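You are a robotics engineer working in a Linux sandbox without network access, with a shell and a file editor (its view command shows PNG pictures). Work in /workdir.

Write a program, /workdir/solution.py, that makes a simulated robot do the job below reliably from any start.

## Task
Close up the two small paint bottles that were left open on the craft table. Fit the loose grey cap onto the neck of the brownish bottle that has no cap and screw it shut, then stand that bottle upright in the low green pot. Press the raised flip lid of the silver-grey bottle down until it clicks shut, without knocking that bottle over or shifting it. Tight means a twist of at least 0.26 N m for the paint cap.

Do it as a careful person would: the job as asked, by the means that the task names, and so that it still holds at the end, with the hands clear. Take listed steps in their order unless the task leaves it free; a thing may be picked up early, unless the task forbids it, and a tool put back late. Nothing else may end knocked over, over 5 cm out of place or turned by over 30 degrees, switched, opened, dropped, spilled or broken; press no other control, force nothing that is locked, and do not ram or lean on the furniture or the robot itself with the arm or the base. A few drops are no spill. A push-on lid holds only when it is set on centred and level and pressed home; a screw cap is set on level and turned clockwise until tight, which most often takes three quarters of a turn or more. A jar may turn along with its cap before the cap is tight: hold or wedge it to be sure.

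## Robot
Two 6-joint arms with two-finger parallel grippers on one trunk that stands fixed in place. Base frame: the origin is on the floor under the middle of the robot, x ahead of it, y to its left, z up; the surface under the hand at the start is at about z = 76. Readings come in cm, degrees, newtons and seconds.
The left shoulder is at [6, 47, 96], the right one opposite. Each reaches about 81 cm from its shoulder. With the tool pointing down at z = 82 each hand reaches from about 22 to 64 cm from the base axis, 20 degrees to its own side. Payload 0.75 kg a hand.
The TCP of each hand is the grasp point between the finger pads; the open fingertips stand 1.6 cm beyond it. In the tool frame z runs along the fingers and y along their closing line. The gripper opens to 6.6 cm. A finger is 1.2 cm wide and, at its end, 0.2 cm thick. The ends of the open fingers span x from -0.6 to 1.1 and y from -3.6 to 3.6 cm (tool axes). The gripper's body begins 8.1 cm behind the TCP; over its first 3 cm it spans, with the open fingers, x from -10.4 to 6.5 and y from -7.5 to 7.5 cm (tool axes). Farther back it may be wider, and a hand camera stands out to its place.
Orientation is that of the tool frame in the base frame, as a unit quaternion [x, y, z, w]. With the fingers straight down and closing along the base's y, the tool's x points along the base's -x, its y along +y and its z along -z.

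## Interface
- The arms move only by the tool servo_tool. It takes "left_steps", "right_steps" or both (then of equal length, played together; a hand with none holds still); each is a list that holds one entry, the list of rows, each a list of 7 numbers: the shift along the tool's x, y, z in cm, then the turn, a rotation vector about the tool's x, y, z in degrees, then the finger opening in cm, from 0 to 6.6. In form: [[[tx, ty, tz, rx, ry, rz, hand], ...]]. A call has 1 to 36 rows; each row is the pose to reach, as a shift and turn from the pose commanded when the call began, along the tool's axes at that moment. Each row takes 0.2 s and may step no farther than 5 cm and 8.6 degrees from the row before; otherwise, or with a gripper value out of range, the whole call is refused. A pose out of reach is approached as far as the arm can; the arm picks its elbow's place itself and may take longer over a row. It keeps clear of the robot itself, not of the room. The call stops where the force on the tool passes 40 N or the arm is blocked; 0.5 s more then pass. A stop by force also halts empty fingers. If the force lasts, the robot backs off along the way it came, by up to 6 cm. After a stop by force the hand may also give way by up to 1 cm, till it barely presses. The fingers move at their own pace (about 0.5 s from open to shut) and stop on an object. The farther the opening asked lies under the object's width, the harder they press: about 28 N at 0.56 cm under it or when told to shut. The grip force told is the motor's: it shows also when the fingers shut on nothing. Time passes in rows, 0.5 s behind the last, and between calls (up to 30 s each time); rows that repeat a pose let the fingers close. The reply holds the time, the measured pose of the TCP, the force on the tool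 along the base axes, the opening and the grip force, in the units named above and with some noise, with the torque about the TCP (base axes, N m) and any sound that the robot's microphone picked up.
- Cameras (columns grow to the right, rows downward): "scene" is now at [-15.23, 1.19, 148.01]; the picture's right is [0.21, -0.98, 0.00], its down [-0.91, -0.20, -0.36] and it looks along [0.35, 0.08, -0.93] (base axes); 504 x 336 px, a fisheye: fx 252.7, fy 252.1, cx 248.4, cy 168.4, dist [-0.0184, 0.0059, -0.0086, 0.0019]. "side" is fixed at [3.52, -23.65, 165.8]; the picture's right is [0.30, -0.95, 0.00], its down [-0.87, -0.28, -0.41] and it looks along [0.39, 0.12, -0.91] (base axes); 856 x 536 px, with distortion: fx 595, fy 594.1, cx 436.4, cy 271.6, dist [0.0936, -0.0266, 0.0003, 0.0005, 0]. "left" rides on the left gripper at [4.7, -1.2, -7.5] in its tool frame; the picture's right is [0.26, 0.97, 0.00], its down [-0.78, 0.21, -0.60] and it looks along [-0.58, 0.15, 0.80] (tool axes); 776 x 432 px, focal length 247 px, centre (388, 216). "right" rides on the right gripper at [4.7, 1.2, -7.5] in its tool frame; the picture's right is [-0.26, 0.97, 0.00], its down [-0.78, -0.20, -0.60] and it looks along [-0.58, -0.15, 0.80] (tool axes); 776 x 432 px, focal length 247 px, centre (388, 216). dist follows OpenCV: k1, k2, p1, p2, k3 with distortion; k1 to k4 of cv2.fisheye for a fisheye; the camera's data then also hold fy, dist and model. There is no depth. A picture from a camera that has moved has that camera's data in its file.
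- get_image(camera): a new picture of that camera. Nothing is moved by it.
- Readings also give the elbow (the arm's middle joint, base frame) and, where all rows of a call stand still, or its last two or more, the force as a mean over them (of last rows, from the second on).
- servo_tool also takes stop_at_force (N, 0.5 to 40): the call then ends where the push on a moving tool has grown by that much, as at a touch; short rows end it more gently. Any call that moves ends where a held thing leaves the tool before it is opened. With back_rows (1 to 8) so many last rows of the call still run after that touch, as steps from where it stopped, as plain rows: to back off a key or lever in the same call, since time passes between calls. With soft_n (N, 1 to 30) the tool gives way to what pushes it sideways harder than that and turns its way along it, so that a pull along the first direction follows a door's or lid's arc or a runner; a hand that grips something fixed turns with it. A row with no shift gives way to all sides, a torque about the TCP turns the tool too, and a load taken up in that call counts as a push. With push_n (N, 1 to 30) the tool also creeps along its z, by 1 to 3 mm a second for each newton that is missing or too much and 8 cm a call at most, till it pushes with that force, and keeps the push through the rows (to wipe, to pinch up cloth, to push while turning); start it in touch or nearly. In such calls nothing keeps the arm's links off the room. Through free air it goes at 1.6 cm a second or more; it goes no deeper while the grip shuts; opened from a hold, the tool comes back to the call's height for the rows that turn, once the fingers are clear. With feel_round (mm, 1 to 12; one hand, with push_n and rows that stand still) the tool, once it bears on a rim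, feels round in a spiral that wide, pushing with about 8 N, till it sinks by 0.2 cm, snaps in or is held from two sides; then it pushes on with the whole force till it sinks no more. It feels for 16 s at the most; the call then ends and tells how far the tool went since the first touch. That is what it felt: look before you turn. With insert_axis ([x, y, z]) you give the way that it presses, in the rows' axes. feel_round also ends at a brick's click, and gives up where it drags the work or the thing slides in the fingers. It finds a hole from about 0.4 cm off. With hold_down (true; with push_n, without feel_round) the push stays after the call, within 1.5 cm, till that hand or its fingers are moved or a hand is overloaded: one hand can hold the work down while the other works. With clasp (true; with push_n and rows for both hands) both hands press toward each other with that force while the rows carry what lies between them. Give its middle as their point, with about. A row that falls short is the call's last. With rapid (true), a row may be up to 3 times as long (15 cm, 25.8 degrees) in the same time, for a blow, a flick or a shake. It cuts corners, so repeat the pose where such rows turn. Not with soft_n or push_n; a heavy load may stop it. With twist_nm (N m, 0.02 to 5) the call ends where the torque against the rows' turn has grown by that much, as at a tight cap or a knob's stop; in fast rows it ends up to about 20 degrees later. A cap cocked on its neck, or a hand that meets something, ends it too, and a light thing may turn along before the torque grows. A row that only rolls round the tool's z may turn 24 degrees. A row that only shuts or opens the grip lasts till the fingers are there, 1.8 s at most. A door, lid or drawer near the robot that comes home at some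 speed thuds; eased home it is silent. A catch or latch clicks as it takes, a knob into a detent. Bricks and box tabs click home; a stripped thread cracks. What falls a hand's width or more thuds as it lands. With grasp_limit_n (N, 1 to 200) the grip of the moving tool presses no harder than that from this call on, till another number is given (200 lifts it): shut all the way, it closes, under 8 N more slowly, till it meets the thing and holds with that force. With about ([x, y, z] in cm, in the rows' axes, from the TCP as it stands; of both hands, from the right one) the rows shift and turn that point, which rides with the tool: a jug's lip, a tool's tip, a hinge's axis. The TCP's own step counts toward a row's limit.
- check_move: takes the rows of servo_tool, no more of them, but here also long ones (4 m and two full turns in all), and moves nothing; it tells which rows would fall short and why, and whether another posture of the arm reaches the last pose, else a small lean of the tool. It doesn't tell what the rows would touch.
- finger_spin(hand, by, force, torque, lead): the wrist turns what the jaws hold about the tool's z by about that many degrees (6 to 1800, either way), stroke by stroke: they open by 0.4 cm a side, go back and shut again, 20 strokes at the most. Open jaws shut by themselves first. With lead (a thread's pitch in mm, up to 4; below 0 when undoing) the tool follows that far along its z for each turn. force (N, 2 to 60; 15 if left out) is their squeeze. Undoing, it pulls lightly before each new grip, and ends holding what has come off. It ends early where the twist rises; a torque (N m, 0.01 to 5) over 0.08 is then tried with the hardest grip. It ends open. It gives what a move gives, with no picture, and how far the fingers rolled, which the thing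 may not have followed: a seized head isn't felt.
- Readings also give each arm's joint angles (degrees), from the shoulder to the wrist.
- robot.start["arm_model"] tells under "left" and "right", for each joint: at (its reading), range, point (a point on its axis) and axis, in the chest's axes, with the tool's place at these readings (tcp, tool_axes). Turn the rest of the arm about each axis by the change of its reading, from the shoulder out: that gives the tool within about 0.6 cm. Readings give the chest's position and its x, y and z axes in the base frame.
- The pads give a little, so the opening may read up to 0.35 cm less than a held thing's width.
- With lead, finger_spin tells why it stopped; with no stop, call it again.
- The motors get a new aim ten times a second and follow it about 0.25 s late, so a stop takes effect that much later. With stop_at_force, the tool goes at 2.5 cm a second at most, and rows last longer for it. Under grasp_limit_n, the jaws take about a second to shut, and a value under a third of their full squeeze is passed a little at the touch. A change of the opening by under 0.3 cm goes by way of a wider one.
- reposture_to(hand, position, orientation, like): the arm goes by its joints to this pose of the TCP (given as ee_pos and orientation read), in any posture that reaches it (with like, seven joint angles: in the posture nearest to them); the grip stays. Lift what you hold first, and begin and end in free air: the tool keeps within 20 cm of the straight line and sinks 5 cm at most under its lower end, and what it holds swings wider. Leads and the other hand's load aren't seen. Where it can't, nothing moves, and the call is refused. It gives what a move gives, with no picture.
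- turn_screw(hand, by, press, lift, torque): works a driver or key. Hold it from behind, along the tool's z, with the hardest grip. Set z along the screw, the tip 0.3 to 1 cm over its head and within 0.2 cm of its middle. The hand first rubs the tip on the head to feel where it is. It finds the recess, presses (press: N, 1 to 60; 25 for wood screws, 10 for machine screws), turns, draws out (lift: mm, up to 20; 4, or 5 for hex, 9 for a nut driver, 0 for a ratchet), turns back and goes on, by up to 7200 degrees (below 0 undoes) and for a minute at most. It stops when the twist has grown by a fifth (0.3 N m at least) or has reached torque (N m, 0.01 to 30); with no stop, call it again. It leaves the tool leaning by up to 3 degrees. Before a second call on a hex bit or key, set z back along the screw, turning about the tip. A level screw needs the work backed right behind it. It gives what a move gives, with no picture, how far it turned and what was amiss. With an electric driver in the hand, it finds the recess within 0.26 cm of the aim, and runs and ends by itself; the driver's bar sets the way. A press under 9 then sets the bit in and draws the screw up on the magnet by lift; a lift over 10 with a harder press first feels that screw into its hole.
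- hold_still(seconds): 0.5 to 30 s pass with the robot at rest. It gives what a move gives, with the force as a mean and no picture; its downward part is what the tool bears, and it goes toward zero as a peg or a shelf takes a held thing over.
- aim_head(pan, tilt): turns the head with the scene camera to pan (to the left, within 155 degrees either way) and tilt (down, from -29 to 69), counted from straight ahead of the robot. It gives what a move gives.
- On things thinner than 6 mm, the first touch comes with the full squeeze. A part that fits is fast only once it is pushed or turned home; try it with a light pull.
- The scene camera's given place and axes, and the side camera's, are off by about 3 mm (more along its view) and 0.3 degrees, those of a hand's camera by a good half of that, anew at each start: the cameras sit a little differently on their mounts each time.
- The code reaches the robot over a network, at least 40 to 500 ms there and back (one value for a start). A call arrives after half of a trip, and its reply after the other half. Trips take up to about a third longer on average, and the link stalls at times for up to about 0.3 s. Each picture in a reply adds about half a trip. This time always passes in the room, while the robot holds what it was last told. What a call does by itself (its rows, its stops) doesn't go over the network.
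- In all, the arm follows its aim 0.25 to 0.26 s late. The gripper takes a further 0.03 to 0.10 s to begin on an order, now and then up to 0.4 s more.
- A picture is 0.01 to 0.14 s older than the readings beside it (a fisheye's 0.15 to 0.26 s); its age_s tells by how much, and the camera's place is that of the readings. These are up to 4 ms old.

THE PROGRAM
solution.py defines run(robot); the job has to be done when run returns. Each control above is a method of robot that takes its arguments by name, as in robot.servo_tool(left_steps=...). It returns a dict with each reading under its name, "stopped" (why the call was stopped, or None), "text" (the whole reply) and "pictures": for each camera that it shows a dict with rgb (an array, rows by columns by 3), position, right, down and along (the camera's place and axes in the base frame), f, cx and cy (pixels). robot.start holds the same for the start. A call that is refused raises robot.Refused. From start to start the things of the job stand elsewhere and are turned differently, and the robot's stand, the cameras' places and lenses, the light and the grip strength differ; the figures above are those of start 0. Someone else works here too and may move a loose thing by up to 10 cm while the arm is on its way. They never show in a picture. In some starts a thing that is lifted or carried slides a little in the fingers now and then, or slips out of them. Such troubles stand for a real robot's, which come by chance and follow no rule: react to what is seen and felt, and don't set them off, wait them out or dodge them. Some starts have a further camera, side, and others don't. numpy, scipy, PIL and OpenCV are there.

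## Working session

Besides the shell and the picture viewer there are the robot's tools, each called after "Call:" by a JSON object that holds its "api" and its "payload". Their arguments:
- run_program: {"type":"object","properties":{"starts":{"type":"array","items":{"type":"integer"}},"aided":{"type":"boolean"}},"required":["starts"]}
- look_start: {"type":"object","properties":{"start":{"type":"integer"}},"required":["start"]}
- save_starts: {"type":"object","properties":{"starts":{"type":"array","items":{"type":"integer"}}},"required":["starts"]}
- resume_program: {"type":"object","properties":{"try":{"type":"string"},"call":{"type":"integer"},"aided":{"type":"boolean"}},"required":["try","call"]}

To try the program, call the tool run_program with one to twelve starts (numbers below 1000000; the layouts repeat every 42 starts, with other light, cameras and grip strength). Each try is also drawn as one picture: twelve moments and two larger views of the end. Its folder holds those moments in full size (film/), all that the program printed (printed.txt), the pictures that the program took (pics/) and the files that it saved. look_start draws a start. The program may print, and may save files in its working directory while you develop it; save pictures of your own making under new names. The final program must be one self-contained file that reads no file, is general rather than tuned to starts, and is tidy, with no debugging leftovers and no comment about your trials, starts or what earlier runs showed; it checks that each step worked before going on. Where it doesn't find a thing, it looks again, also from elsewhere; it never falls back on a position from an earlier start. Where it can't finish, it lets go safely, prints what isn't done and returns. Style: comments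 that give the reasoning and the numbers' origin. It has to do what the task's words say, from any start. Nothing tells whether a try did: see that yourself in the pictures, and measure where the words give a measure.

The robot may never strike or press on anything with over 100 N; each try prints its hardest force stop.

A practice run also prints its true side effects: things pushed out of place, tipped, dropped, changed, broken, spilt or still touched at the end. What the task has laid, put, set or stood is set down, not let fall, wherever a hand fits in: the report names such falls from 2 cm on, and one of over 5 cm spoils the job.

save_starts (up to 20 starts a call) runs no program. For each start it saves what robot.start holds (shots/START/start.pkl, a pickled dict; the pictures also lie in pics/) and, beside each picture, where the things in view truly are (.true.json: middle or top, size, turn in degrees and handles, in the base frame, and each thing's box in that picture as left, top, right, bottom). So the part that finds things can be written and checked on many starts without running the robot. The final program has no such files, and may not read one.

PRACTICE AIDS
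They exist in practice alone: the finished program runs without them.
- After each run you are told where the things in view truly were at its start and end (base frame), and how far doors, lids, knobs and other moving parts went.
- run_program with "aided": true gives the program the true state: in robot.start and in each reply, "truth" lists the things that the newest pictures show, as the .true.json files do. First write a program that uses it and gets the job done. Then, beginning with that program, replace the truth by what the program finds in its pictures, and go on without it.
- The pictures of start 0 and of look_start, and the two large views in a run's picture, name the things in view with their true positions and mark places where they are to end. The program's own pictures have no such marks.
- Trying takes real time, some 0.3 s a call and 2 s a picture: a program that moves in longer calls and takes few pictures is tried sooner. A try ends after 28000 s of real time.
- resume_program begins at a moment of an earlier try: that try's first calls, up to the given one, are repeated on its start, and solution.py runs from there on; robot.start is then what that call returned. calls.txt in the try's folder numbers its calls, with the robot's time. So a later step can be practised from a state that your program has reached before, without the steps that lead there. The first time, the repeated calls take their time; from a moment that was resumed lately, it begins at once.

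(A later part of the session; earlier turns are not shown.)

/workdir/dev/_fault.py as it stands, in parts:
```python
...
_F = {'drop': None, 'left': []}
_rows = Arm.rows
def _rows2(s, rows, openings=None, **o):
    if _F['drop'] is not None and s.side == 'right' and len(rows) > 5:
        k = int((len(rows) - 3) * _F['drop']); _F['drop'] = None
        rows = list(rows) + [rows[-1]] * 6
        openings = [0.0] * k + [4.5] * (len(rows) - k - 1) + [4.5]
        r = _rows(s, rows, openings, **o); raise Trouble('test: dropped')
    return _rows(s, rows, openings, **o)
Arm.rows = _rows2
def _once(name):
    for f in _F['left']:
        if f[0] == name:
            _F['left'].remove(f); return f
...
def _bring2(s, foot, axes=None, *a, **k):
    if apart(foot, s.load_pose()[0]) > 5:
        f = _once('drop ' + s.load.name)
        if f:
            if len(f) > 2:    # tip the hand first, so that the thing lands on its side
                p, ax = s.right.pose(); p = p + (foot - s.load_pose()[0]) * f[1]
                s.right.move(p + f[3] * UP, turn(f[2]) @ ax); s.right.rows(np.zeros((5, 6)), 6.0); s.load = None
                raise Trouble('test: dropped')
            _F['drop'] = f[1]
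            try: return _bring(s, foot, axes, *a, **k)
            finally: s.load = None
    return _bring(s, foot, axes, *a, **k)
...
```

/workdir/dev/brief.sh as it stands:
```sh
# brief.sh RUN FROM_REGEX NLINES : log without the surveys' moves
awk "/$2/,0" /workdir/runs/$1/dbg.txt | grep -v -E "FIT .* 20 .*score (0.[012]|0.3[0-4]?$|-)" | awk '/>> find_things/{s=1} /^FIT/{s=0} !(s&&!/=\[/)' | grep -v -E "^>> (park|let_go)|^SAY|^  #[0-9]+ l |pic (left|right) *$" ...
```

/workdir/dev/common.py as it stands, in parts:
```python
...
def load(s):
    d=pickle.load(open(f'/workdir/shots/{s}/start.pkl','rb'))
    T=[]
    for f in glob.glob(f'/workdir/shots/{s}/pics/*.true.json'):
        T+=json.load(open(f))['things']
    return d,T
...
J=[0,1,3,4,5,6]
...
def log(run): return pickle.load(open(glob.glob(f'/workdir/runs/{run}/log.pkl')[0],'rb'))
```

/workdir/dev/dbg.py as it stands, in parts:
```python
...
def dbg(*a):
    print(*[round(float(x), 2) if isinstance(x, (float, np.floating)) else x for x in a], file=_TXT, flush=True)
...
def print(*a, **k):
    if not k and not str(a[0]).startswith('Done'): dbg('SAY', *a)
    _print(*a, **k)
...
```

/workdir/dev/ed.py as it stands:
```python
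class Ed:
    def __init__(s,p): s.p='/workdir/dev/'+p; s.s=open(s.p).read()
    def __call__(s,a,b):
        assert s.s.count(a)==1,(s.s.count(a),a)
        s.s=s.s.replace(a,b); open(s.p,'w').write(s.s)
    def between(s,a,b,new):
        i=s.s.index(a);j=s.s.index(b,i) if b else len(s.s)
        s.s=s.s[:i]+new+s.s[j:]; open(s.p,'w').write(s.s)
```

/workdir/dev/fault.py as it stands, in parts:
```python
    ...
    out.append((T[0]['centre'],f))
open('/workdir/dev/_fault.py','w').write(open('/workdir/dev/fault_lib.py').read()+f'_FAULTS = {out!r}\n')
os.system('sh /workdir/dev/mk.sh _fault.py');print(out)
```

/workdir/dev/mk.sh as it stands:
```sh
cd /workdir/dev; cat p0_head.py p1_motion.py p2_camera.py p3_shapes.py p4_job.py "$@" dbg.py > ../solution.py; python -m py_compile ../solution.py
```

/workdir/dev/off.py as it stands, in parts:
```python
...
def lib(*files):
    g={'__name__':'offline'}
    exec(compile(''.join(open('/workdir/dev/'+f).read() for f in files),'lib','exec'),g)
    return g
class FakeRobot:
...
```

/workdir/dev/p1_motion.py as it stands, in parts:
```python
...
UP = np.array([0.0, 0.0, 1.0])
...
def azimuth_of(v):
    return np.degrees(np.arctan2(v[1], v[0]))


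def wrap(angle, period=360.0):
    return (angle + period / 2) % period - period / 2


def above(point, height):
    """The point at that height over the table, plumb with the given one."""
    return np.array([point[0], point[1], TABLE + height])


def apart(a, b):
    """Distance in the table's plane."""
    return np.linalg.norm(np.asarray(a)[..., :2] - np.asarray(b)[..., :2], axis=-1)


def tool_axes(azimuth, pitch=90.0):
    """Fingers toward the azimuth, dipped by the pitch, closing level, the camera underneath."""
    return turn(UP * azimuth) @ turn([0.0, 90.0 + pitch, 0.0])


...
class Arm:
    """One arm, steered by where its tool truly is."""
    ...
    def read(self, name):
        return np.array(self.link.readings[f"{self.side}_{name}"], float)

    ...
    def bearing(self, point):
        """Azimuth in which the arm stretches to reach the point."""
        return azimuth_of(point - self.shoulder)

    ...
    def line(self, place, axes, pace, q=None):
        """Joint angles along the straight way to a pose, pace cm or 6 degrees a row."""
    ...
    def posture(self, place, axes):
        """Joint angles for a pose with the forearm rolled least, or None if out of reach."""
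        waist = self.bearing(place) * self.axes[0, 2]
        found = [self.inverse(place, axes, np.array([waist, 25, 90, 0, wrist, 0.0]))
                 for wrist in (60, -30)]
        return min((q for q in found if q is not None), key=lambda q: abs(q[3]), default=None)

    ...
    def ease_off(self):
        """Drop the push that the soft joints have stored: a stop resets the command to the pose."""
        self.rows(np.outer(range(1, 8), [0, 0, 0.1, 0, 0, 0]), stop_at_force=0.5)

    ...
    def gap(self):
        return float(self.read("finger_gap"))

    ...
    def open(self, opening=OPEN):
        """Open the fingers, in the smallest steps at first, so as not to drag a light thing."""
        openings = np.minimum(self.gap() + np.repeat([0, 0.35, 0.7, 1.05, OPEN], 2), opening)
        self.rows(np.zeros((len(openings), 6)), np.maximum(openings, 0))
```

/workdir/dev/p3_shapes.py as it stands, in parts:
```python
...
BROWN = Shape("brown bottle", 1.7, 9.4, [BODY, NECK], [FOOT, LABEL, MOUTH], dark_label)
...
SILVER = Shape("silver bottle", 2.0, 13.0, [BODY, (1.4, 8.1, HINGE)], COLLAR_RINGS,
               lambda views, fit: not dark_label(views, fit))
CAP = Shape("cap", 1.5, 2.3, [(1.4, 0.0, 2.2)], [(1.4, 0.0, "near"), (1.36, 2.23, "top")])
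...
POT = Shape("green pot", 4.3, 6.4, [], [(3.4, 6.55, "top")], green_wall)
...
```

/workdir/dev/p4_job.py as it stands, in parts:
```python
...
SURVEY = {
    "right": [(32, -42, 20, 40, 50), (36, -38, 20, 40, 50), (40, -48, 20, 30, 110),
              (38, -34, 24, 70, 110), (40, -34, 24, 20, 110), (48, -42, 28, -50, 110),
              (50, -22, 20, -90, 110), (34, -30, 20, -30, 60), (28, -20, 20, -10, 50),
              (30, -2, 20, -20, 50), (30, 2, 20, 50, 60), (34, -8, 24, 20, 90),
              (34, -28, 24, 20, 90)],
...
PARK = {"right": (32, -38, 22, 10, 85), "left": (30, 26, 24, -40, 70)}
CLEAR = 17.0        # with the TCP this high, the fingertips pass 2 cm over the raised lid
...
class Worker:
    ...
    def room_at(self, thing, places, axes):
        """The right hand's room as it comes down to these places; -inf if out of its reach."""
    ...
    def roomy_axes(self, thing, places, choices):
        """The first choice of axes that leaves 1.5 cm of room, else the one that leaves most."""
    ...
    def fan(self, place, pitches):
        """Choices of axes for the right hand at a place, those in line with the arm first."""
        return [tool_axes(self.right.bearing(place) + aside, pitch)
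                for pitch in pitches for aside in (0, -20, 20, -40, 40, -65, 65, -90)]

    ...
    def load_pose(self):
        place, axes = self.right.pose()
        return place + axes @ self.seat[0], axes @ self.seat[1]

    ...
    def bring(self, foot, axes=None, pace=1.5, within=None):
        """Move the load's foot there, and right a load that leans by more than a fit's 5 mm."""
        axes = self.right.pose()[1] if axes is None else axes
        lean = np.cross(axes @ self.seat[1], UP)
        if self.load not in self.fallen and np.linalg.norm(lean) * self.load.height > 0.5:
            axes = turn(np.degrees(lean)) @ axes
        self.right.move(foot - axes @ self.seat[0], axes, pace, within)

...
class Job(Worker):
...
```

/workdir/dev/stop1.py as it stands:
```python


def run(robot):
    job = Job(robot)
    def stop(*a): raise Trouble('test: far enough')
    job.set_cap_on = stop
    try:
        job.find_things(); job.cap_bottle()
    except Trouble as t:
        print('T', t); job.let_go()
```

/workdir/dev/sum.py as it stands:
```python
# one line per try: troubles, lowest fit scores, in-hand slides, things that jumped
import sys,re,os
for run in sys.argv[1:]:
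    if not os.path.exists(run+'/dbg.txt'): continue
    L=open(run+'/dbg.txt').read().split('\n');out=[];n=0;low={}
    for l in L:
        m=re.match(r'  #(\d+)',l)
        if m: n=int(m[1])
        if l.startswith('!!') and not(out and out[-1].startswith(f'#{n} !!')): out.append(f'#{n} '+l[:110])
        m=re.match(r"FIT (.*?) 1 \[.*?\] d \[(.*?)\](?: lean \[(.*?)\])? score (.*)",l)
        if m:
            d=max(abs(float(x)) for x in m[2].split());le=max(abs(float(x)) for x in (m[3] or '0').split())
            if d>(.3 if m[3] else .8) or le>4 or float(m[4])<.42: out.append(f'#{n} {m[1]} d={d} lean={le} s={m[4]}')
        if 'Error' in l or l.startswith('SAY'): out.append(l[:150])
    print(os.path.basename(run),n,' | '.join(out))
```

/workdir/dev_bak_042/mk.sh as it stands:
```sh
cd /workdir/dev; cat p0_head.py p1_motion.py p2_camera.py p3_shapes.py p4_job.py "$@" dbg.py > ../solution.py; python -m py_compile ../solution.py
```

```bash
cd /workdir && cat > /tmp/room.py <<'EOF'
import sys,json,glob
sys.path.insert(0,'/workdir/dev')
from off import *
g=lib('p1_motion.py','p2_camera.py','p3_shapes.py','p4_job.py');globals().update({k:v for k,v in g.items() if k[0]!='_' and k!='run'})
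np.set_printoptions(precision=1,suppress=True,linewidth=200)
Lg=log('040_start909999');J=Job(FakeRobot(Lg[0][2]))
J.link.readings.update([l for l in Lg if l[0]=='servo_tool'][-1][2])
for side in ('right','left'):
    arm=getattr(J,side);x,y,h,a,p=PARK[side];q=arm.posture(above((x,y),h),tool_axes(a,p))
    for shift in (0,2,-2):
      Q=[]
      for x,y,h,a,p in SURVEY[side]+[PARK[side]]:
        P=arm.line(above((x-abs(shift),y),h+abs(shift)),tool_axes(a+5*shift,p),3.0,q);q=P[-1];Q+=P
      Q=np.array(Q);print(side,shift,Q.min(0),Q.max(0))
out=[]
for n in range(42):
    T={}
    for p in glob.glob(f'/workdir/shots/{n}/**/*.true.json',recursive=True):
        j=json.load(open(p))
        for t in (j if isinstance(j,list) else j['things']):
            if 'centre' not in t: continue
            k={'water pot':POT,'silver paint bottle':SILVER,'stone taupe paint bottle':BROWN,'stone taupe bottle flip lid':CAP}.get(t['name'])
            if k: T[k]=above(t['centre'],0)
    if len(T)<4: continue
    J.at.update(T);r=[]
    for h in (6.5,5.7):
        e=T[BROWN]+h*UP;ax=J.roomy_axes(BROWN,[e],J.fan(e,(70,60,80,50,40)))
        r.append(f"{wrap(azimuth_of(ax[:,2])-J.right.bearing(e)):.0f}/{np.degrees(np.arcsin(-ax[2,2])):.0f}/{J.room_at(BROWN,[e],ax):.1f}")
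    out.append(f"{n}:{' '.join(r)}")
print('; '.join(out))
print([(x,y) for x in (33,35,38) for y in range(-17,4,2) if J.right.posture(above((x,y),CLEAR),tool_axes(J.right.bearing(np.array([x,y,0.])),90)) is None])
EOF
python /tmp/room.py
python - <<'EOF'
p='/workdir/dev/fault_lib.py';s=open(p).read()
s=s.replace('''    return _rows(s, rows, openings, **o)
Arm.rows''','''    if _F.get('slide') is not None and s.side == 'right':
        k = int((len(rows) - 3) * _F['slide']); _F['slide'] = None
        rows = list(rows) + [rows[-1]] * 3
        openings = [0.0] * k + [s.gap() + .25] * 2 + [0.0] * (len(rows) - k - 2)
    return _rows(s, rows, openings, **o)
Arm.rows''')
s=s.replace('''    if apart(foot, s.load_pose()[0]) > 5:
''','''    d = foot - s.load_pose()[0]
    f = _once('slide ' + ('side ' if apart(d, [0, 0]) > 5 else 'up ' if d[2] > 0.8 else 'down ' if d[2] < -1 else '') + s.load.name)
    if f: _F['slide'] = f[1]
    if apart(foot, s.load_pose()[0]) > 5:
''')
open(p,'w').write(s)
EOF
python dev/fault.py "{4263:[('slide up brown bottle',1.0)],909999:[('slide side brown bottle',0.0)],8432:[('slide side brown bottle',0.4)],1003:[('slide down brown bottle',0.0)]}"; sh dev/mk.sh _fault.py stop1.py
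```

```text
right 0 [-11.4 -31.3  66.5 -45.7  35.2 -78.8] [ 76.4  33.5 147.6  44.9 105.3 107.4]
right 2 [-17.1 -33.7  66.7 -45.3  45.7 -87.3] [ 78.8  27.  144.8  43.7 109.4  99.5]
right -2 [ -6.3 -42.   59.3 -41.6  32.4 -54.9] [ 78.3  36.8 149.4  33.4 104.6 119. ]
left 0 [ 18.6 -18.7  64.7 -52.   48.3 -89.9] [ 80.3  36.8 124.9  43.3  87.3 112.9]
left 2 [ 20.8 -21.9  55.6 -49.9  47.1 -80.2] [ 82.6  41.5 125.8  42.6  91.5 125.3]
left -2 [ 18.8 -22.3  62.8 -52.8  51.7 -94.7] [ 81.8  29.6 124.6  42.   89.5 105.6]
0:0/70/6.1 0/70/5.5; 1:0/70/8.0 0/70/7.4; 2:0/70/6.1 0/70/5.7; 3:0/70/6.9 0/70/6.4; 4:0/70/3.4 0/70/3.4; 5:0/70/5.7 0/70/5.7; 6:0/70/6.9 0/70/6.9; 7:0/70/4.2 0/70/4.2; 8:0/70/6.1 0/70/5.5; 9:0/70/7.8 0/70/7.4; 10:0/70/7.4 0/70/7.2; 11:0/70/3.5 0/70/3.5; 12:0/70/5.3 0/70/4.5; 13:0/70/6.1 0/70/6.1; 14:0/70/5.2 0/70/4.9; 15:0/70/4.3 0/70/4.3; 16:0/70/6.7 0/70/6.7; 17:0/70/4.7 0/70/4.7; 18:0/70/4.0 0/70/4.0; 19:0/70/5.9 0/70/5.2; 20:0/70/4.2 0/70/4.2; 21:0/70/6.2 0/70/5.7; 22:0/70/7.2 0/70/6.6; 23:0/70/2.7 0/70/2.7; 24:0/70/3.2 0/70/3.2; 25:0/70/6.1 0/70/6.1; 26:0/70/6.0 0/70/5.4; 27:0/70/7.0 0/70/7.0; 28:0/70/8.3 0/70/7.8; 29:0/70/6.0 0/70/6.0; 30:0/70/3.4 0/70/3.4; 31:0/70/5.9 0/70/5.4; 32:0/70/7.9 0/70/7.4; 33:0/70/5.4 0/70/5.4; 34:0/70/3.2 0/70/3.2; 35:0/70/7.2 0/70/7.2; 36:0/70/5.7 0/70/5.6; 37:0/70/7.5 0/70/7.0; 38:0/70/5.4 0/70/5.4; 39:0/70/6.2 0/70/6.2
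[(38, 3)]
[([36.5, -21.6, 79.2], [('slide up brown bottle', 1.0)]), ([37.7, -46.3, 79.2], [('slide side brown bottle', 0.0)]), ([45.0, -27.5, 79.2], [('slide side brown bottle', 0.4)]), ([40.8, -30.8, 79.2], [('slide down brown bottle', 0.0)])]
```

Call:
{"api": "run_program", "payload": {"starts": [4263,909999,8432,1003], "aided": true}}

```text
start 4263: the program ran to its end; ended at 204 s after 101 calls; force stops 0; side effects: none; picture: runs/043_start4263/film.png
truly, at the start (base frame, cm): stone taupe paint bottle middle [43.8, -7.1, 80.7], turned 53.0 degrees; water pot top [36.5, -21.6, 76.4], turned 46.0 degrees; silver bottle flip lid middle [48.2, 8.6, 87.2], turned to 70.0 degrees (shut 0.0, open 150.0); paint cap middle [47.0, 9.0, 84.9], turned 180.0 degrees; silver paint bottle middle [47.0, 9.0, 80.7], turned 180.0 degrees; water pot middle [36.5, -21.6, 79.2], turned 46.0 degrees; stone taupe bottle flip lid middle [47.0, -17.0, 78.0], turned to -0.0 degrees (shut 0.0, open 150.0); paint cap middle [47.0, -17.0, 76.8], turned 180.0 degrees; flat paintbrush middle [57.8, -9.7, 77.2], turned 0.0 degrees; clay heart middle [64.4, -1.6, 77.4], turned 180.0 degrees; tea biscuit middle [67.5, 28.8, 79.2], turned 177.0 degrees; tea biscuit middle [68.2, 27.2, 79.0], turned 177.0 degrees; grape middle [70.4, 23.3, 79.9], turned 180.0 degrees; grape middle [71.7, 21.6, 80.7], turned 180.0 degrees
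truly, at the end (base frame, cm): stone taupe paint bottle middle [33.0, -9.2, 80.7], turned 58.0 degrees; water pot top [36.5, -21.6, 76.4], turned 46.0 degrees; silver bottle flip lid middle [48.2, 8.6, 87.2], turned to 70.0 degrees (shut 0.0, open 150.0); water pot middle [36.5, -21.6, 79.2], turned 46.0 degrees; paint cap middle [47.0, 9.0, 84.9], turned 180.0 degrees; red paint dish middle [45.0, -53.0, 77.3], turned 180.0 degrees; silver paint bottle middle [47.0, 9.0, 80.7], turned 180.0 degrees; stone taupe bottle flip lid middle [47.0, -17.0, 78.0], turned to -0.0 degrees (shut 0.0, open 150.0); fine paintbrush middle [33.0, -63.3, 76.4], turned -89.0 degrees; paint cap middle [47.1, -17.0, 76.8], turned -179.0 degrees; blue paint dish middle [45.0, -61.5, 77.3], turned 180.0 degrees; wide paintbrush middle [37.0, -63.3, 76.4], turned -89.0 degrees; blank canvas middle [63.0, -46.0, 76.8], turned -92.0 degrees; yellow paint dish middle [45.0, -70.0, 77.3], turned 180.0 degrees; flat paintbrush middle [57.8, -9.7, 77.2], turned 0.0 degrees
truly, parts that move: silver bottle flip lid turns from 0 (shut) to 150 (open) degrees: 70 at the start, 70 to 70 on the way, 70 at the end; stone taupe bottle flip lid turns from 0 (shut) to 150 (open) degrees: -0 at the start, -0 to -0 on the way, -0 at the end; raw sienna bottle flip lid turns from 0 (shut) to 150 (open) degrees: 0 at the start, 0 to 0 on the way, 0 at the end; golden yellow bottle flip lid turns from 0 (shut) to 150 (open) degrees: 0 at the start, 0 to 0 on the way, 0 at the end; ivory bottle flip lid turns from 0 (shut) to 150 (open) degrees: -0 at the start, -0 to -0 on the way, -0 at the end
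T test: far enough

start 909999: the program ran to its end; ended at 213 s after 93 calls; force stops 0; side effects: none; picture: runs/043_start909999/film.png
truly, at the start (base frame, cm): stone taupe paint bottle middle [46.4, -14.0, 80.7], turned -121.0 degrees; water pot top [37.7, -46.3, 76.4], turned -28.0 degrees; silver bottle flip lid middle [48.2, -1.4, 87.2], turned to 70.0 degrees (shut 0.0, open 150.0); paint cap middle [47.0, -1.0, 84.9], turned 180.0 degrees; water pot middle [37.7, -46.3, 79.2], turned -28.0 degrees; silver paint bottle middle [47.0, -1.0, 80.7], turned 180.0 degrees; stone taupe bottle flip lid middle [47.0, -27.0, 78.0], turned to -0.0 degrees (shut 0.0, open 150.0); paint cap middle [47.0, -27.0, 76.8], turned 180.0 degrees; red paint dish middle [45.0, -63.0, 77.3], turned 180.0 degrees; flat paintbrush middle [57.8, -19.7, 77.2], turned 0.0 degrees
truly, at the end (base frame, cm): stone taupe paint bottle middle [35.7, -8.7, 80.7], turned -124.0 degrees; water pot top [37.7, -46.3, 76.4], turned -28.0 degrees; silver bottle flip lid middle [48.2, -1.4, 87.2], turned to 70.0 degrees (shut 0.0, open 150.0); water pot middle [37.7, -46.3, 79.2], turned -28.0 degrees; stone taupe bottle flip lid middle [47.0, -26.9, 78.0], turned to -0.0 degrees (shut 0.0, open 150.0); paint cap middle [47.0, -26.9, 76.8], turned 180.0 degrees; paint cap middle [47.0, -1.0, 84.9], turned 180.0 degrees; red paint dish middle [45.0, -63.0, 77.3], turned 180.0 degrees; silver paint bottle middle [47.0, -1.0, 80.7], turned 180.0 degrees; flat paintbrush middle [57.8, -19.7, 77.2], turned 0.0 degrees; blank canvas middle [63.0, -56.0, 76.8], turned -92.0 degrees; fine paintbrush middle [33.0, -73.3, 76.4], turned -89.0 degrees; blue paint dish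 middle [45.0, -71.5, 77.3], turned 180.0 degrees; tea biscuit middle [67.5, 18.8, 79.2], turned 177.0 degrees; wide paintbrush middle [37.0, -73.3, 76.4], turned -89.0 degrees; tea biscuit middle [68.2, 17.2, 79.0], turned 177.0 degrees
truly, parts that move: silver bottle flip lid turns from 0 (shut) to 150 (open) degrees: 70 at the start, 70 to 70 on the way, 70 at the end; stone taupe bottle flip lid turns from 0 (shut) to 150 (open) degrees: -0 at the start, -0 to -0 on the way, -0 at the end; raw sienna bottle flip lid turns from 0 (shut) to 150 (open) degrees: 0 at the start, 0 to 0 on the way, 0 at the end; snow white bottle flip lid turns from 0 (shut) to 150 (open) degrees: -0 at the start, -0 to -0 on the way, -0 at the end; ivory bottle flip lid turns from 0 (shut) to 150 (open) degrees: -0 at the start, -0 to -0 on the way, -0 at the end
T test: far enough

start 8432: the program ran to its end; ended at 133 s after 60 calls; force stops 0; side effects: none; picture: runs/043_start8432/film.png
truly, at the start (base frame, cm): stone taupe paint bottle middle [45.1, -3.5, 80.7], turned 56.0 degrees; water pot top [45.0, -27.5, 76.4], turned 52.0 degrees; silver bottle flip lid middle [48.2, 8.6, 87.2], turned to 70.0 degrees (shut 0.0, open 150.0); paint cap middle [47.0, 9.0, 84.9], turned 180.0 degrees; silver paint bottle middle [47.0, 9.0, 80.7], turned 180.0 degrees; stone taupe bottle flip lid middle [47.0, -17.0, 78.0], turned to -0.0 degrees (shut 0.0, open 150.0); water pot middle [45.0, -27.5, 79.2], turned 52.0 degrees; paint cap middle [47.0, -17.0, 76.8], turned 180.0 degrees; flat paintbrush middle [57.8, -9.7, 77.2], turned 0.0 degrees; clay heart middle [64.4, -1.6, 77.4], turned 180.0 degrees; grape middle [69.1, 24.1, 78.5], turned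 180.0 degrees; grape middle [70.4, 23.3, 79.9], turned 180.0 degrees; tea biscuit middle [68.2, 27.2, 79.0], turned 177.0 degrees; tea biscuit middle [67.5, 28.8, 79.2], turned 177.0 degrees; grape middle [71.7, 21.6, 80.7], turned 180.0 degrees; grape middle [72.5, 24.2, 82.2], turned 180.0 degrees
truly, at the end (base frame, cm): stone taupe paint bottle middle [41.3, -4.6, 80.7], turned 45.0 degrees; water pot top [45.0, -27.5, 76.4], turned 52.0 degrees; silver bottle flip lid middle [48.2, 8.6, 87.2], turned to 70.0 degrees (shut 0.0, open 150.0); water pot middle [45.0, -27.5, 79.2], turned 52.0 degrees; paint cap middle [47.0, 9.0, 84.9], turned 180.0 degrees; red paint dish middle [45.0, -53.0, 77.3], turned 180.0 degrees; silver paint bottle middle [47.0, 9.0, 80.7], turned 180.0 degrees; stone taupe bottle flip lid middle [47.0, -17.0, 78.0], turned to -0.0 degrees (shut 0.0, open 150.0); fine paintbrush middle [33.0, -63.3, 76.4], turned -89.0 degrees; paint cap middle [47.0, -17.0, 76.8], turned 180.0 degrees; blue paint dish middle [45.0, -61.5, 77.3], turned 180.0 degrees; wide paintbrush middle [37.0, -63.3, 76.4], turned -89.0 degrees; blank canvas middle [63.0, -46.0, 76.8], turned -92.0 degrees; yellow paint dish middle [45.0, -70.0, 77.3], turned 180.0 degrees; tea biscuit middle [67.5, 28.8, 79.2], turned 177.0 degrees; tea biscuit middle [68.2, 27.2, 79.0], turned 177.0 degrees
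truly, parts that move: silver bottle flip lid turns from 0 (shut) to 150 (open) degrees: 70 at the start, 70 to 70 on the way, 70 at the end; stone taupe bottle flip lid turns from 0 (shut) to 150 (open) degrees: -0 at the start, -0 to -0 on the way, -0 at the end; dryer switch turns from -10 (shut) to 10 (open) degrees: -10 at the start, -10 to -10 on the way, -10 at the end; raw sienna bottle flip lid turns from 0 (shut) to 150 (open) degrees: 0 at the start, 0 to 0 on the way, 0 at the end; snow white bottle flip lid turns from 0 (shut) to 150 (open) degrees: -0 at the start, -0 to -0 on the way, -0 at the end
T the brown bottle has slipped out

start 1003: the program ran to its end; ended at 143 s after 63 calls; force stops 0; side effects: none; picture: runs/043_start1003/film.png
truly, at the start (base frame, cm): stone taupe paint bottle middle [48.8, -7.7, 80.7], turned -14.0 degrees; water pot top [40.8, -30.8, 76.4], turned -33.0 degrees; silver bottle flip lid middle [53.2, 3.6, 87.2], turned to 70.0 degrees (shut 0.0, open 150.0); paint cap middle [52.0, 4.0, 84.9], turned 180.0 degrees; water pot middle [40.8, -30.8, 79.2], turned -33.0 degrees; silver paint bottle middle [52.0, 4.0, 80.7], turned 180.0 degrees; stone taupe bottle flip lid middle [52.0, -22.0, 78.0], turned to -0.0 degrees (shut 0.0, open 150.0); paint cap middle [52.0, -22.0, 76.8], turned 180.0 degrees; flat paintbrush middle [62.8, -14.7, 77.2], turned 0.0 degrees; right table drawer middle [47.9, -29.0, 65.3], slid to 0.0 (shut 0.0, open 33.0); red paint dish middle [50.0, -58.0, 77.3], turned 180.0 degrees
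truly, at the end (base frame, cm): stone taupe paint bottle middle [35.4, -9.3, 80.7], turned -14.0 degrees; water pot top [40.8, -30.8, 76.4], turned -33.0 degrees; silver bottle flip lid middle [53.2, 3.6, 87.2], turned to 70.0 degrees (shut 0.0, open 150.0); water pot middle [40.8, -30.8, 79.2], turned -33.0 degrees; stone taupe bottle flip lid middle [52.0, -22.0, 78.0], turned to -0.0 degrees (shut 0.0, open 150.0); paint cap middle [52.0, -22.0, 76.8], turned 180.0 degrees; paint cap middle [52.0, 4.0, 84.9], turned 180.0 degrees; red paint dish middle [50.0, -58.0, 77.3], turned 180.0 degrees; silver paint bottle middle [52.0, 4.0, 80.7], turned 180.0 degrees; fine paintbrush middle [38.0, -68.3, 76.4], turned -89.0 degrees; right table drawer middle [47.9, -29.0, 65.3], slid to 0.0 (shut 0.0, open 33.0); wide paintbrush middle [42.0, -68.3, 76.4], turned -89.0 degrees; blue paint dish middle [50.0, -66.5, 77.3], turned 180.0 degrees; left table drawer middle [48.0, 43.0, 65.3], slid to 0.0 (shut 0.0, open 33.0); blank canvas middle [68.0, -51.0, 76.8], turned -92.0 degrees; flat paintbrush middle [62.8, -14.7, 77.2], turned 0.0 degrees
truly, parts that move: silver bottle flip lid turns from 0 (shut) to 150 (open) degrees: 70 at the start, 70 to 70 on the way, 70 at the end; stone taupe bottle flip lid turns from 0 (shut) to 150 (open) degrees: -0 at the start, -0 to -0 on the way, -0 at the end; right table drawer slides from 0 (shut) to 330 (open) mm: 0 at the start, 0 to 0 on the way, 0 at the end; left table drawer slides from 0 (shut) to 330 (open) mm: 0 at the start, 0 to 0 on the way, 0 at the end; raw sienna bottle flip lid turns from 0 (shut) to 150 (open) degrees: 0 at the start, 0 to 0 on the way, 0 at the end
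T something holds the right hand up
While letting go: something holds the right hand up
```

```bash
cd /workdir; for s in 4263 909999 8432 1003; do echo "== $s"; awk '/>> carry/,/>> (hold|park)/' runs/043_start$s/dbg.txt | awk '/^FIT/{if($NF>b){b=$NF;l=$0};next} {if(l)print l;l="";b=0;print}' | grep -v pic | sed 's/q6 [-0-9.]* //; s/Tz [-0-9.]* //; s/  */ /g' | cut -c1-130 | head -26; done; grep -h ^CAL runs/043*/dbg.txt runs/040*/dbg.txt | cut -c1-200
```

```text
== 4263
>> carry 
 #51 r p [43.74, -6.98, 83.04] F [1.3, 0.9, 0.3] g 3.32 33.3 brown=[[43.5,-7.3,80.7],53.0,0]
 #52 r p [43.74, -7.18, 83.01] F [2.7, 2.6, 1.0] g 3.32 33.2 brown=[[43.5,-7.5,80.7],52.0,0]
 #53 r p [43.67, -6.9, 83.34] F [6.8, 8.2, -2.9] g 3.32 32.9 brown=[[43.4,-7.2,81.0],53.0,0]
FIT brown bottle 1 [43.52 -6.92 76.34] d [-0.29 -0.21 -1.34] lean [-0.09 -0.52] score 0.7
 #55 r p [43.97, -6.67, 84.89] F [12.9, 13.9, -0.7] g 3.32 32.9 brown=[[43.8,-6.9,80.7],58.0,0]
FIT brown bottle 1 [43.86 -6.69 76.03] d [ 0.07 -0.04 -1.87] lean [-0.47 -0.31] score 0.72
 #57 r p [43.94, -6.93, 86.45] F [-4.2, -3.7, -5.0] g 3.32 33.0 brown=[[43.7,-7.1,82.2],58.0,0]
FIT brown bottle 1 [43.8 -6.93 77.57] d [-0.04 0.01 -0.01] lean [-0.23 -0.26] score 0.71
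 #59 r p [33.53, -8.96, 87.46] F [5.6, 6.7, -3.0] g 3.32 33.0 brown=[[33.3,-9.2,83.2],57.0,1]
FIT brown bottle 1 [33.38 -9.05 78.55] d [-0.02 -0.05 0. ] lean [-0.79 0.19] score 0.79
>> put_down 
 #61 r p [33.0, -8.78, 85.89] F [0.5, 2.4, -1.3] g 3.32 33.3 brown=[[32.7,-9.0,81.6],57.0,0]
 #62 r p [33.21, -8.94, 85.62] F [-4.5, -5.9, -3.3] g 3.32 32.8 brown=[[32.9,-9.2,81.4],58.0,1]
 #63 r p [33.27, -8.83, 84.95] F [-0.6, -2.4, -1.7] g 3.32 33.3 brown=[[33.0,-9.0,80.7],57.0,0]
 #64 r p [33.34, -8.86, 85.0] F [1.2, -0.2, -0.8] g 6.58 0.1 brown=[[33.0,-9.1,80.7],57.0,0]
 #65 r p [31.6, -10.88, 92.76] F [-0.1, 1.2, -2.6] g 6.58 0.0 
FIT brown bottle 1 [33.08 -8.88 75.85] d [ 0.08 0.12 -0.35] score 0.72
>> park right
== 909999
>> carry 
 #54 r p [46.34, -14.11, 83.29] F [5.4, 4.0, -2.6] g 3.35 26.9 brown=[[46.4,-13.9,82.1],-121.0,0]
FIT brown bottle 1 [ 45.7 -13.88 77.65] d [-0.04 0.05 0.11] lean [0.27 0.38] score 0.68
 #56 r p [35.77, -9.26, 84.04] F [-0.5, -0.8, -4.4] g 3.32 27.4 brown=[[36.5,-8.8,81.3],-124.0,3]
FIT brown bottle 1 [35.97 -8.93 76.78] d [ 0.64 0.21 -1.69] lean [-2.07 1.89] score 0.73
>> put_down 
 #58 r p [34.79, -9.42, 83.9] F [-2.0, -4.3, -5.0] g 3.32 27.1 brown=[[35.5,-8.9,81.2],-124.0,2]
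 #59 r p [35.05, -9.21, 83.64] F [-3.3, -6.7, -1.9] g 3.32 27.3 brown=[[35.7,-8.7,80.9],-124.0,2]
 #60 r p [35.06, -9.1, 83.69] F [-1.7, -2.7, -1.3] g 6.6 0.0 brown=[[35.8,-8.5,80.7],-124.0,0]
 #61 r p [32.73, -10.84, 92.79] F [2.5, 4.7, -1.5] g 6.6 0.2 
FIT brown bottle 1 [35.22 -8.5 75.93] d [ 0.22 0.5 -0.27] score 0.73
>> park right
== 8432
>> carry 
 #53 r p [45.43, -4.19, 82.41] F [12.0, 12.9, -2.7] g 3.33 33.0 brown=[[45.0,-3.6,81.4],56.0,1]
 #54 r p [45.39, -4.14, 83.08] F [1.1, 1.6, -3.3] g 3.33 32.6 brown=[[45.0,-3.6,82.1],56.0,0]
FIT brown bottle 1 [45.32 -3.6 77.79] d [-0.13 -0.08 0.13] lean [ 0.3 -0.17] score 0.77
 #56 r p [35.35, -9.5, 84.04] F [4.9, 7.5, -1.8] g 0.0 25.4 brown=[[41.3,-4.6,80.7],45.0,0]
!! carry the brown bottle has slipped out
!! shift the brown bottle has slipped out
!! cap_bottle the brown bottle has slipped out
SAY T the brown bottle has slipped out
>> let_go
>> park right
== 1003
>> carry 
 #50 r p [48.95, -8.33, 82.61] F [-0.9, -1.0, -5.3] g 3.33 33.1 brown=[[48.7,-7.9,81.4],-14.0,1]
 #51 r p [49.04, -8.26, 83.2] F [0.7, 0.1, -4.7] g 3.33 32.3 brown=[[48.8,-7.8,82.0],-14.0,0]
FIT brown bottle 1 [48.41 -7.23 77.55] d [-0.08 -0.1 -0.01] lean [0.32 0.18] score 0.7
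 #53 r p [35.98, -9.87, 84.33] F [7.2, 7.2, -2.7] g 3.33 32.7 brown=[[35.7,-9.3,83.2],-14.0,1]
FIT brown bottle 1 [35.39 -8.94 78.78] d [0.01 0.01 0.05] lean [-0.69 -0.11] score 0.73
>> put_down 
 #55 r p [36.06, -9.51, 84.1] F [-3.0, -7.1, 10.3] g 3.33 32.8 brown=[[35.9,-8.8,80.7],-14.0,0]
 #56 r p [36.2, -9.35, 84.09] F [-4.1, -8.5, 25.0] g 3.33 32.9 brown=[[36.0,-8.7,80.7],-14.0,1]
!! put_down something holds the right hand up
!! shift something holds the right hand up
!! cap_bottle something holds the right hand up
SAY T something holds the right hand up
>> let_go
FIT brown bottle 1 [35.7 -8.31 76.28] d [ 0.03 -0.08 -1.27] lean [0.03 0.39] score 0.76
 #58 r p [35.94, -9.58, 84.09] F [3.4, 2.7, 8.4] g 3.33 32.6 brown=[[35.7,-8.9,80.7],-15.0,0]
 #59 r p [35.63, -9.83, 84.12] F [7.8, 10.2, 1.9] g 3.33 33.0 brown=[[35.4,-9.3,80.7],-14.0,1]
SAY While letting go: something holds the right hand up
>> park right
CAL [3894, 8446] [-1.55 -0.43  0.06  2.44  3.09 -1.42] [-0.09 -0.01 -0.05  0.03  0.17  0.01] [ 1.72  0.02 -0.02 -2.26 -1.    1.02] [-0.02  0.08 -0.13 -0.08 -0.22 -0.  ]
CAL [2658, 5554] [-0.47 -0.15  0.54  0.54 -0.27  2.42] [ 0.04  0.    0.05  0.13  0.02 -0.02] [-0.32  0.03  0.04  1.68 -0.87  1.54] [ 0.02  0.03  0.09 -0.06  0.    0.01]
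CAL [2617, 6795] [-0.67 -0.47 -0.37  1.91 -0.26  2.99] [ 0.05  0.07 -0.1  -0.08 -0.1  -0.03] [ 0.98  0.01 -0.17 -2.4  -1.51  1.85] [-0.04 -0.02 -0.05  0.06 -0.02  0.01]
CAL [3239, 8351] [-0.27  0.1  -0.25 -0.16  2.69 -0.08] [-0.11 -0.08 -0.14  0.04 -0.08  0.01] [ 1.07  0.2  -0.3  -2.21  1.21  1.25] [-0.09  0.12  0.09 -0.03 -0.05 -0.  ]
CAL [3109, 6015] [-0.46 -0.08  0.45  0.55 -0.28  2.44] [-0.01 -0.02  0.07  0.11  0.03 -0.01] [-0.38  0.06 -0.01  1.65 -0.86  1.51] [ 0.04  0.01  0.1  -0.04  0.01  0.01]
CAL [3512, 8630] [-0.29  0.09 -0.18 -0.14  2.68 -0.03] [-0.11 -0.07 -0.17  0.06 -0.1   0.01] [ 1.12  0.25 -0.31 -2.21  1.19  1.29] [-0.12  0.13  0.09 -0.02 -0.01 -0.  ]
```

```bash
cd /workdir && cat > /tmp/e6.py <<'EOF'
import sys; sys.path.insert(0,'/workdir/dev')
from ed import Ed
e=Ed('p1_motion.py')
e('''            if tried and miss > 1.0:
''','''            if tried and miss > 1.0:
                self.ease_off()
''')
e=Ed('p4_job.py')
e('''        for _ in range(3):
            self.bring(start + lift''','''        for _ in range(2):
            self.bring(start + lift''')
e('range(-8, 13, 2)','range(-8, 11, 2)')
EOF
python /tmp/e6.py; sh dev/mk.sh; python - <<'EOF'
s=open('/workdir/dev/sum.py').read()
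s=s.replace("L=open(run+'/dbg.txt').read().split('\\n');","""L0=open(run+'/dbg.txt').read().split('\\n');L=[]
    for l in L0:
        if L and ' lean ' in l and ' lean ' in L[-1] and l[:8]==L[-1][:8]: L[-1]=max(l,L[-1],key=lambda x:float(x.split()[-1]))
        else: L.append(l)
    """)
open('/workdir/dev/sum.py','w').write(s)
print([(n,n%42) for n in [500011,61207,731,88888,14023,299999]])
EOF
```

```text
[(500011, 1), (61207, 13), (731, 17), (88888, 16), (14023, 37), (299999, 35)]
```

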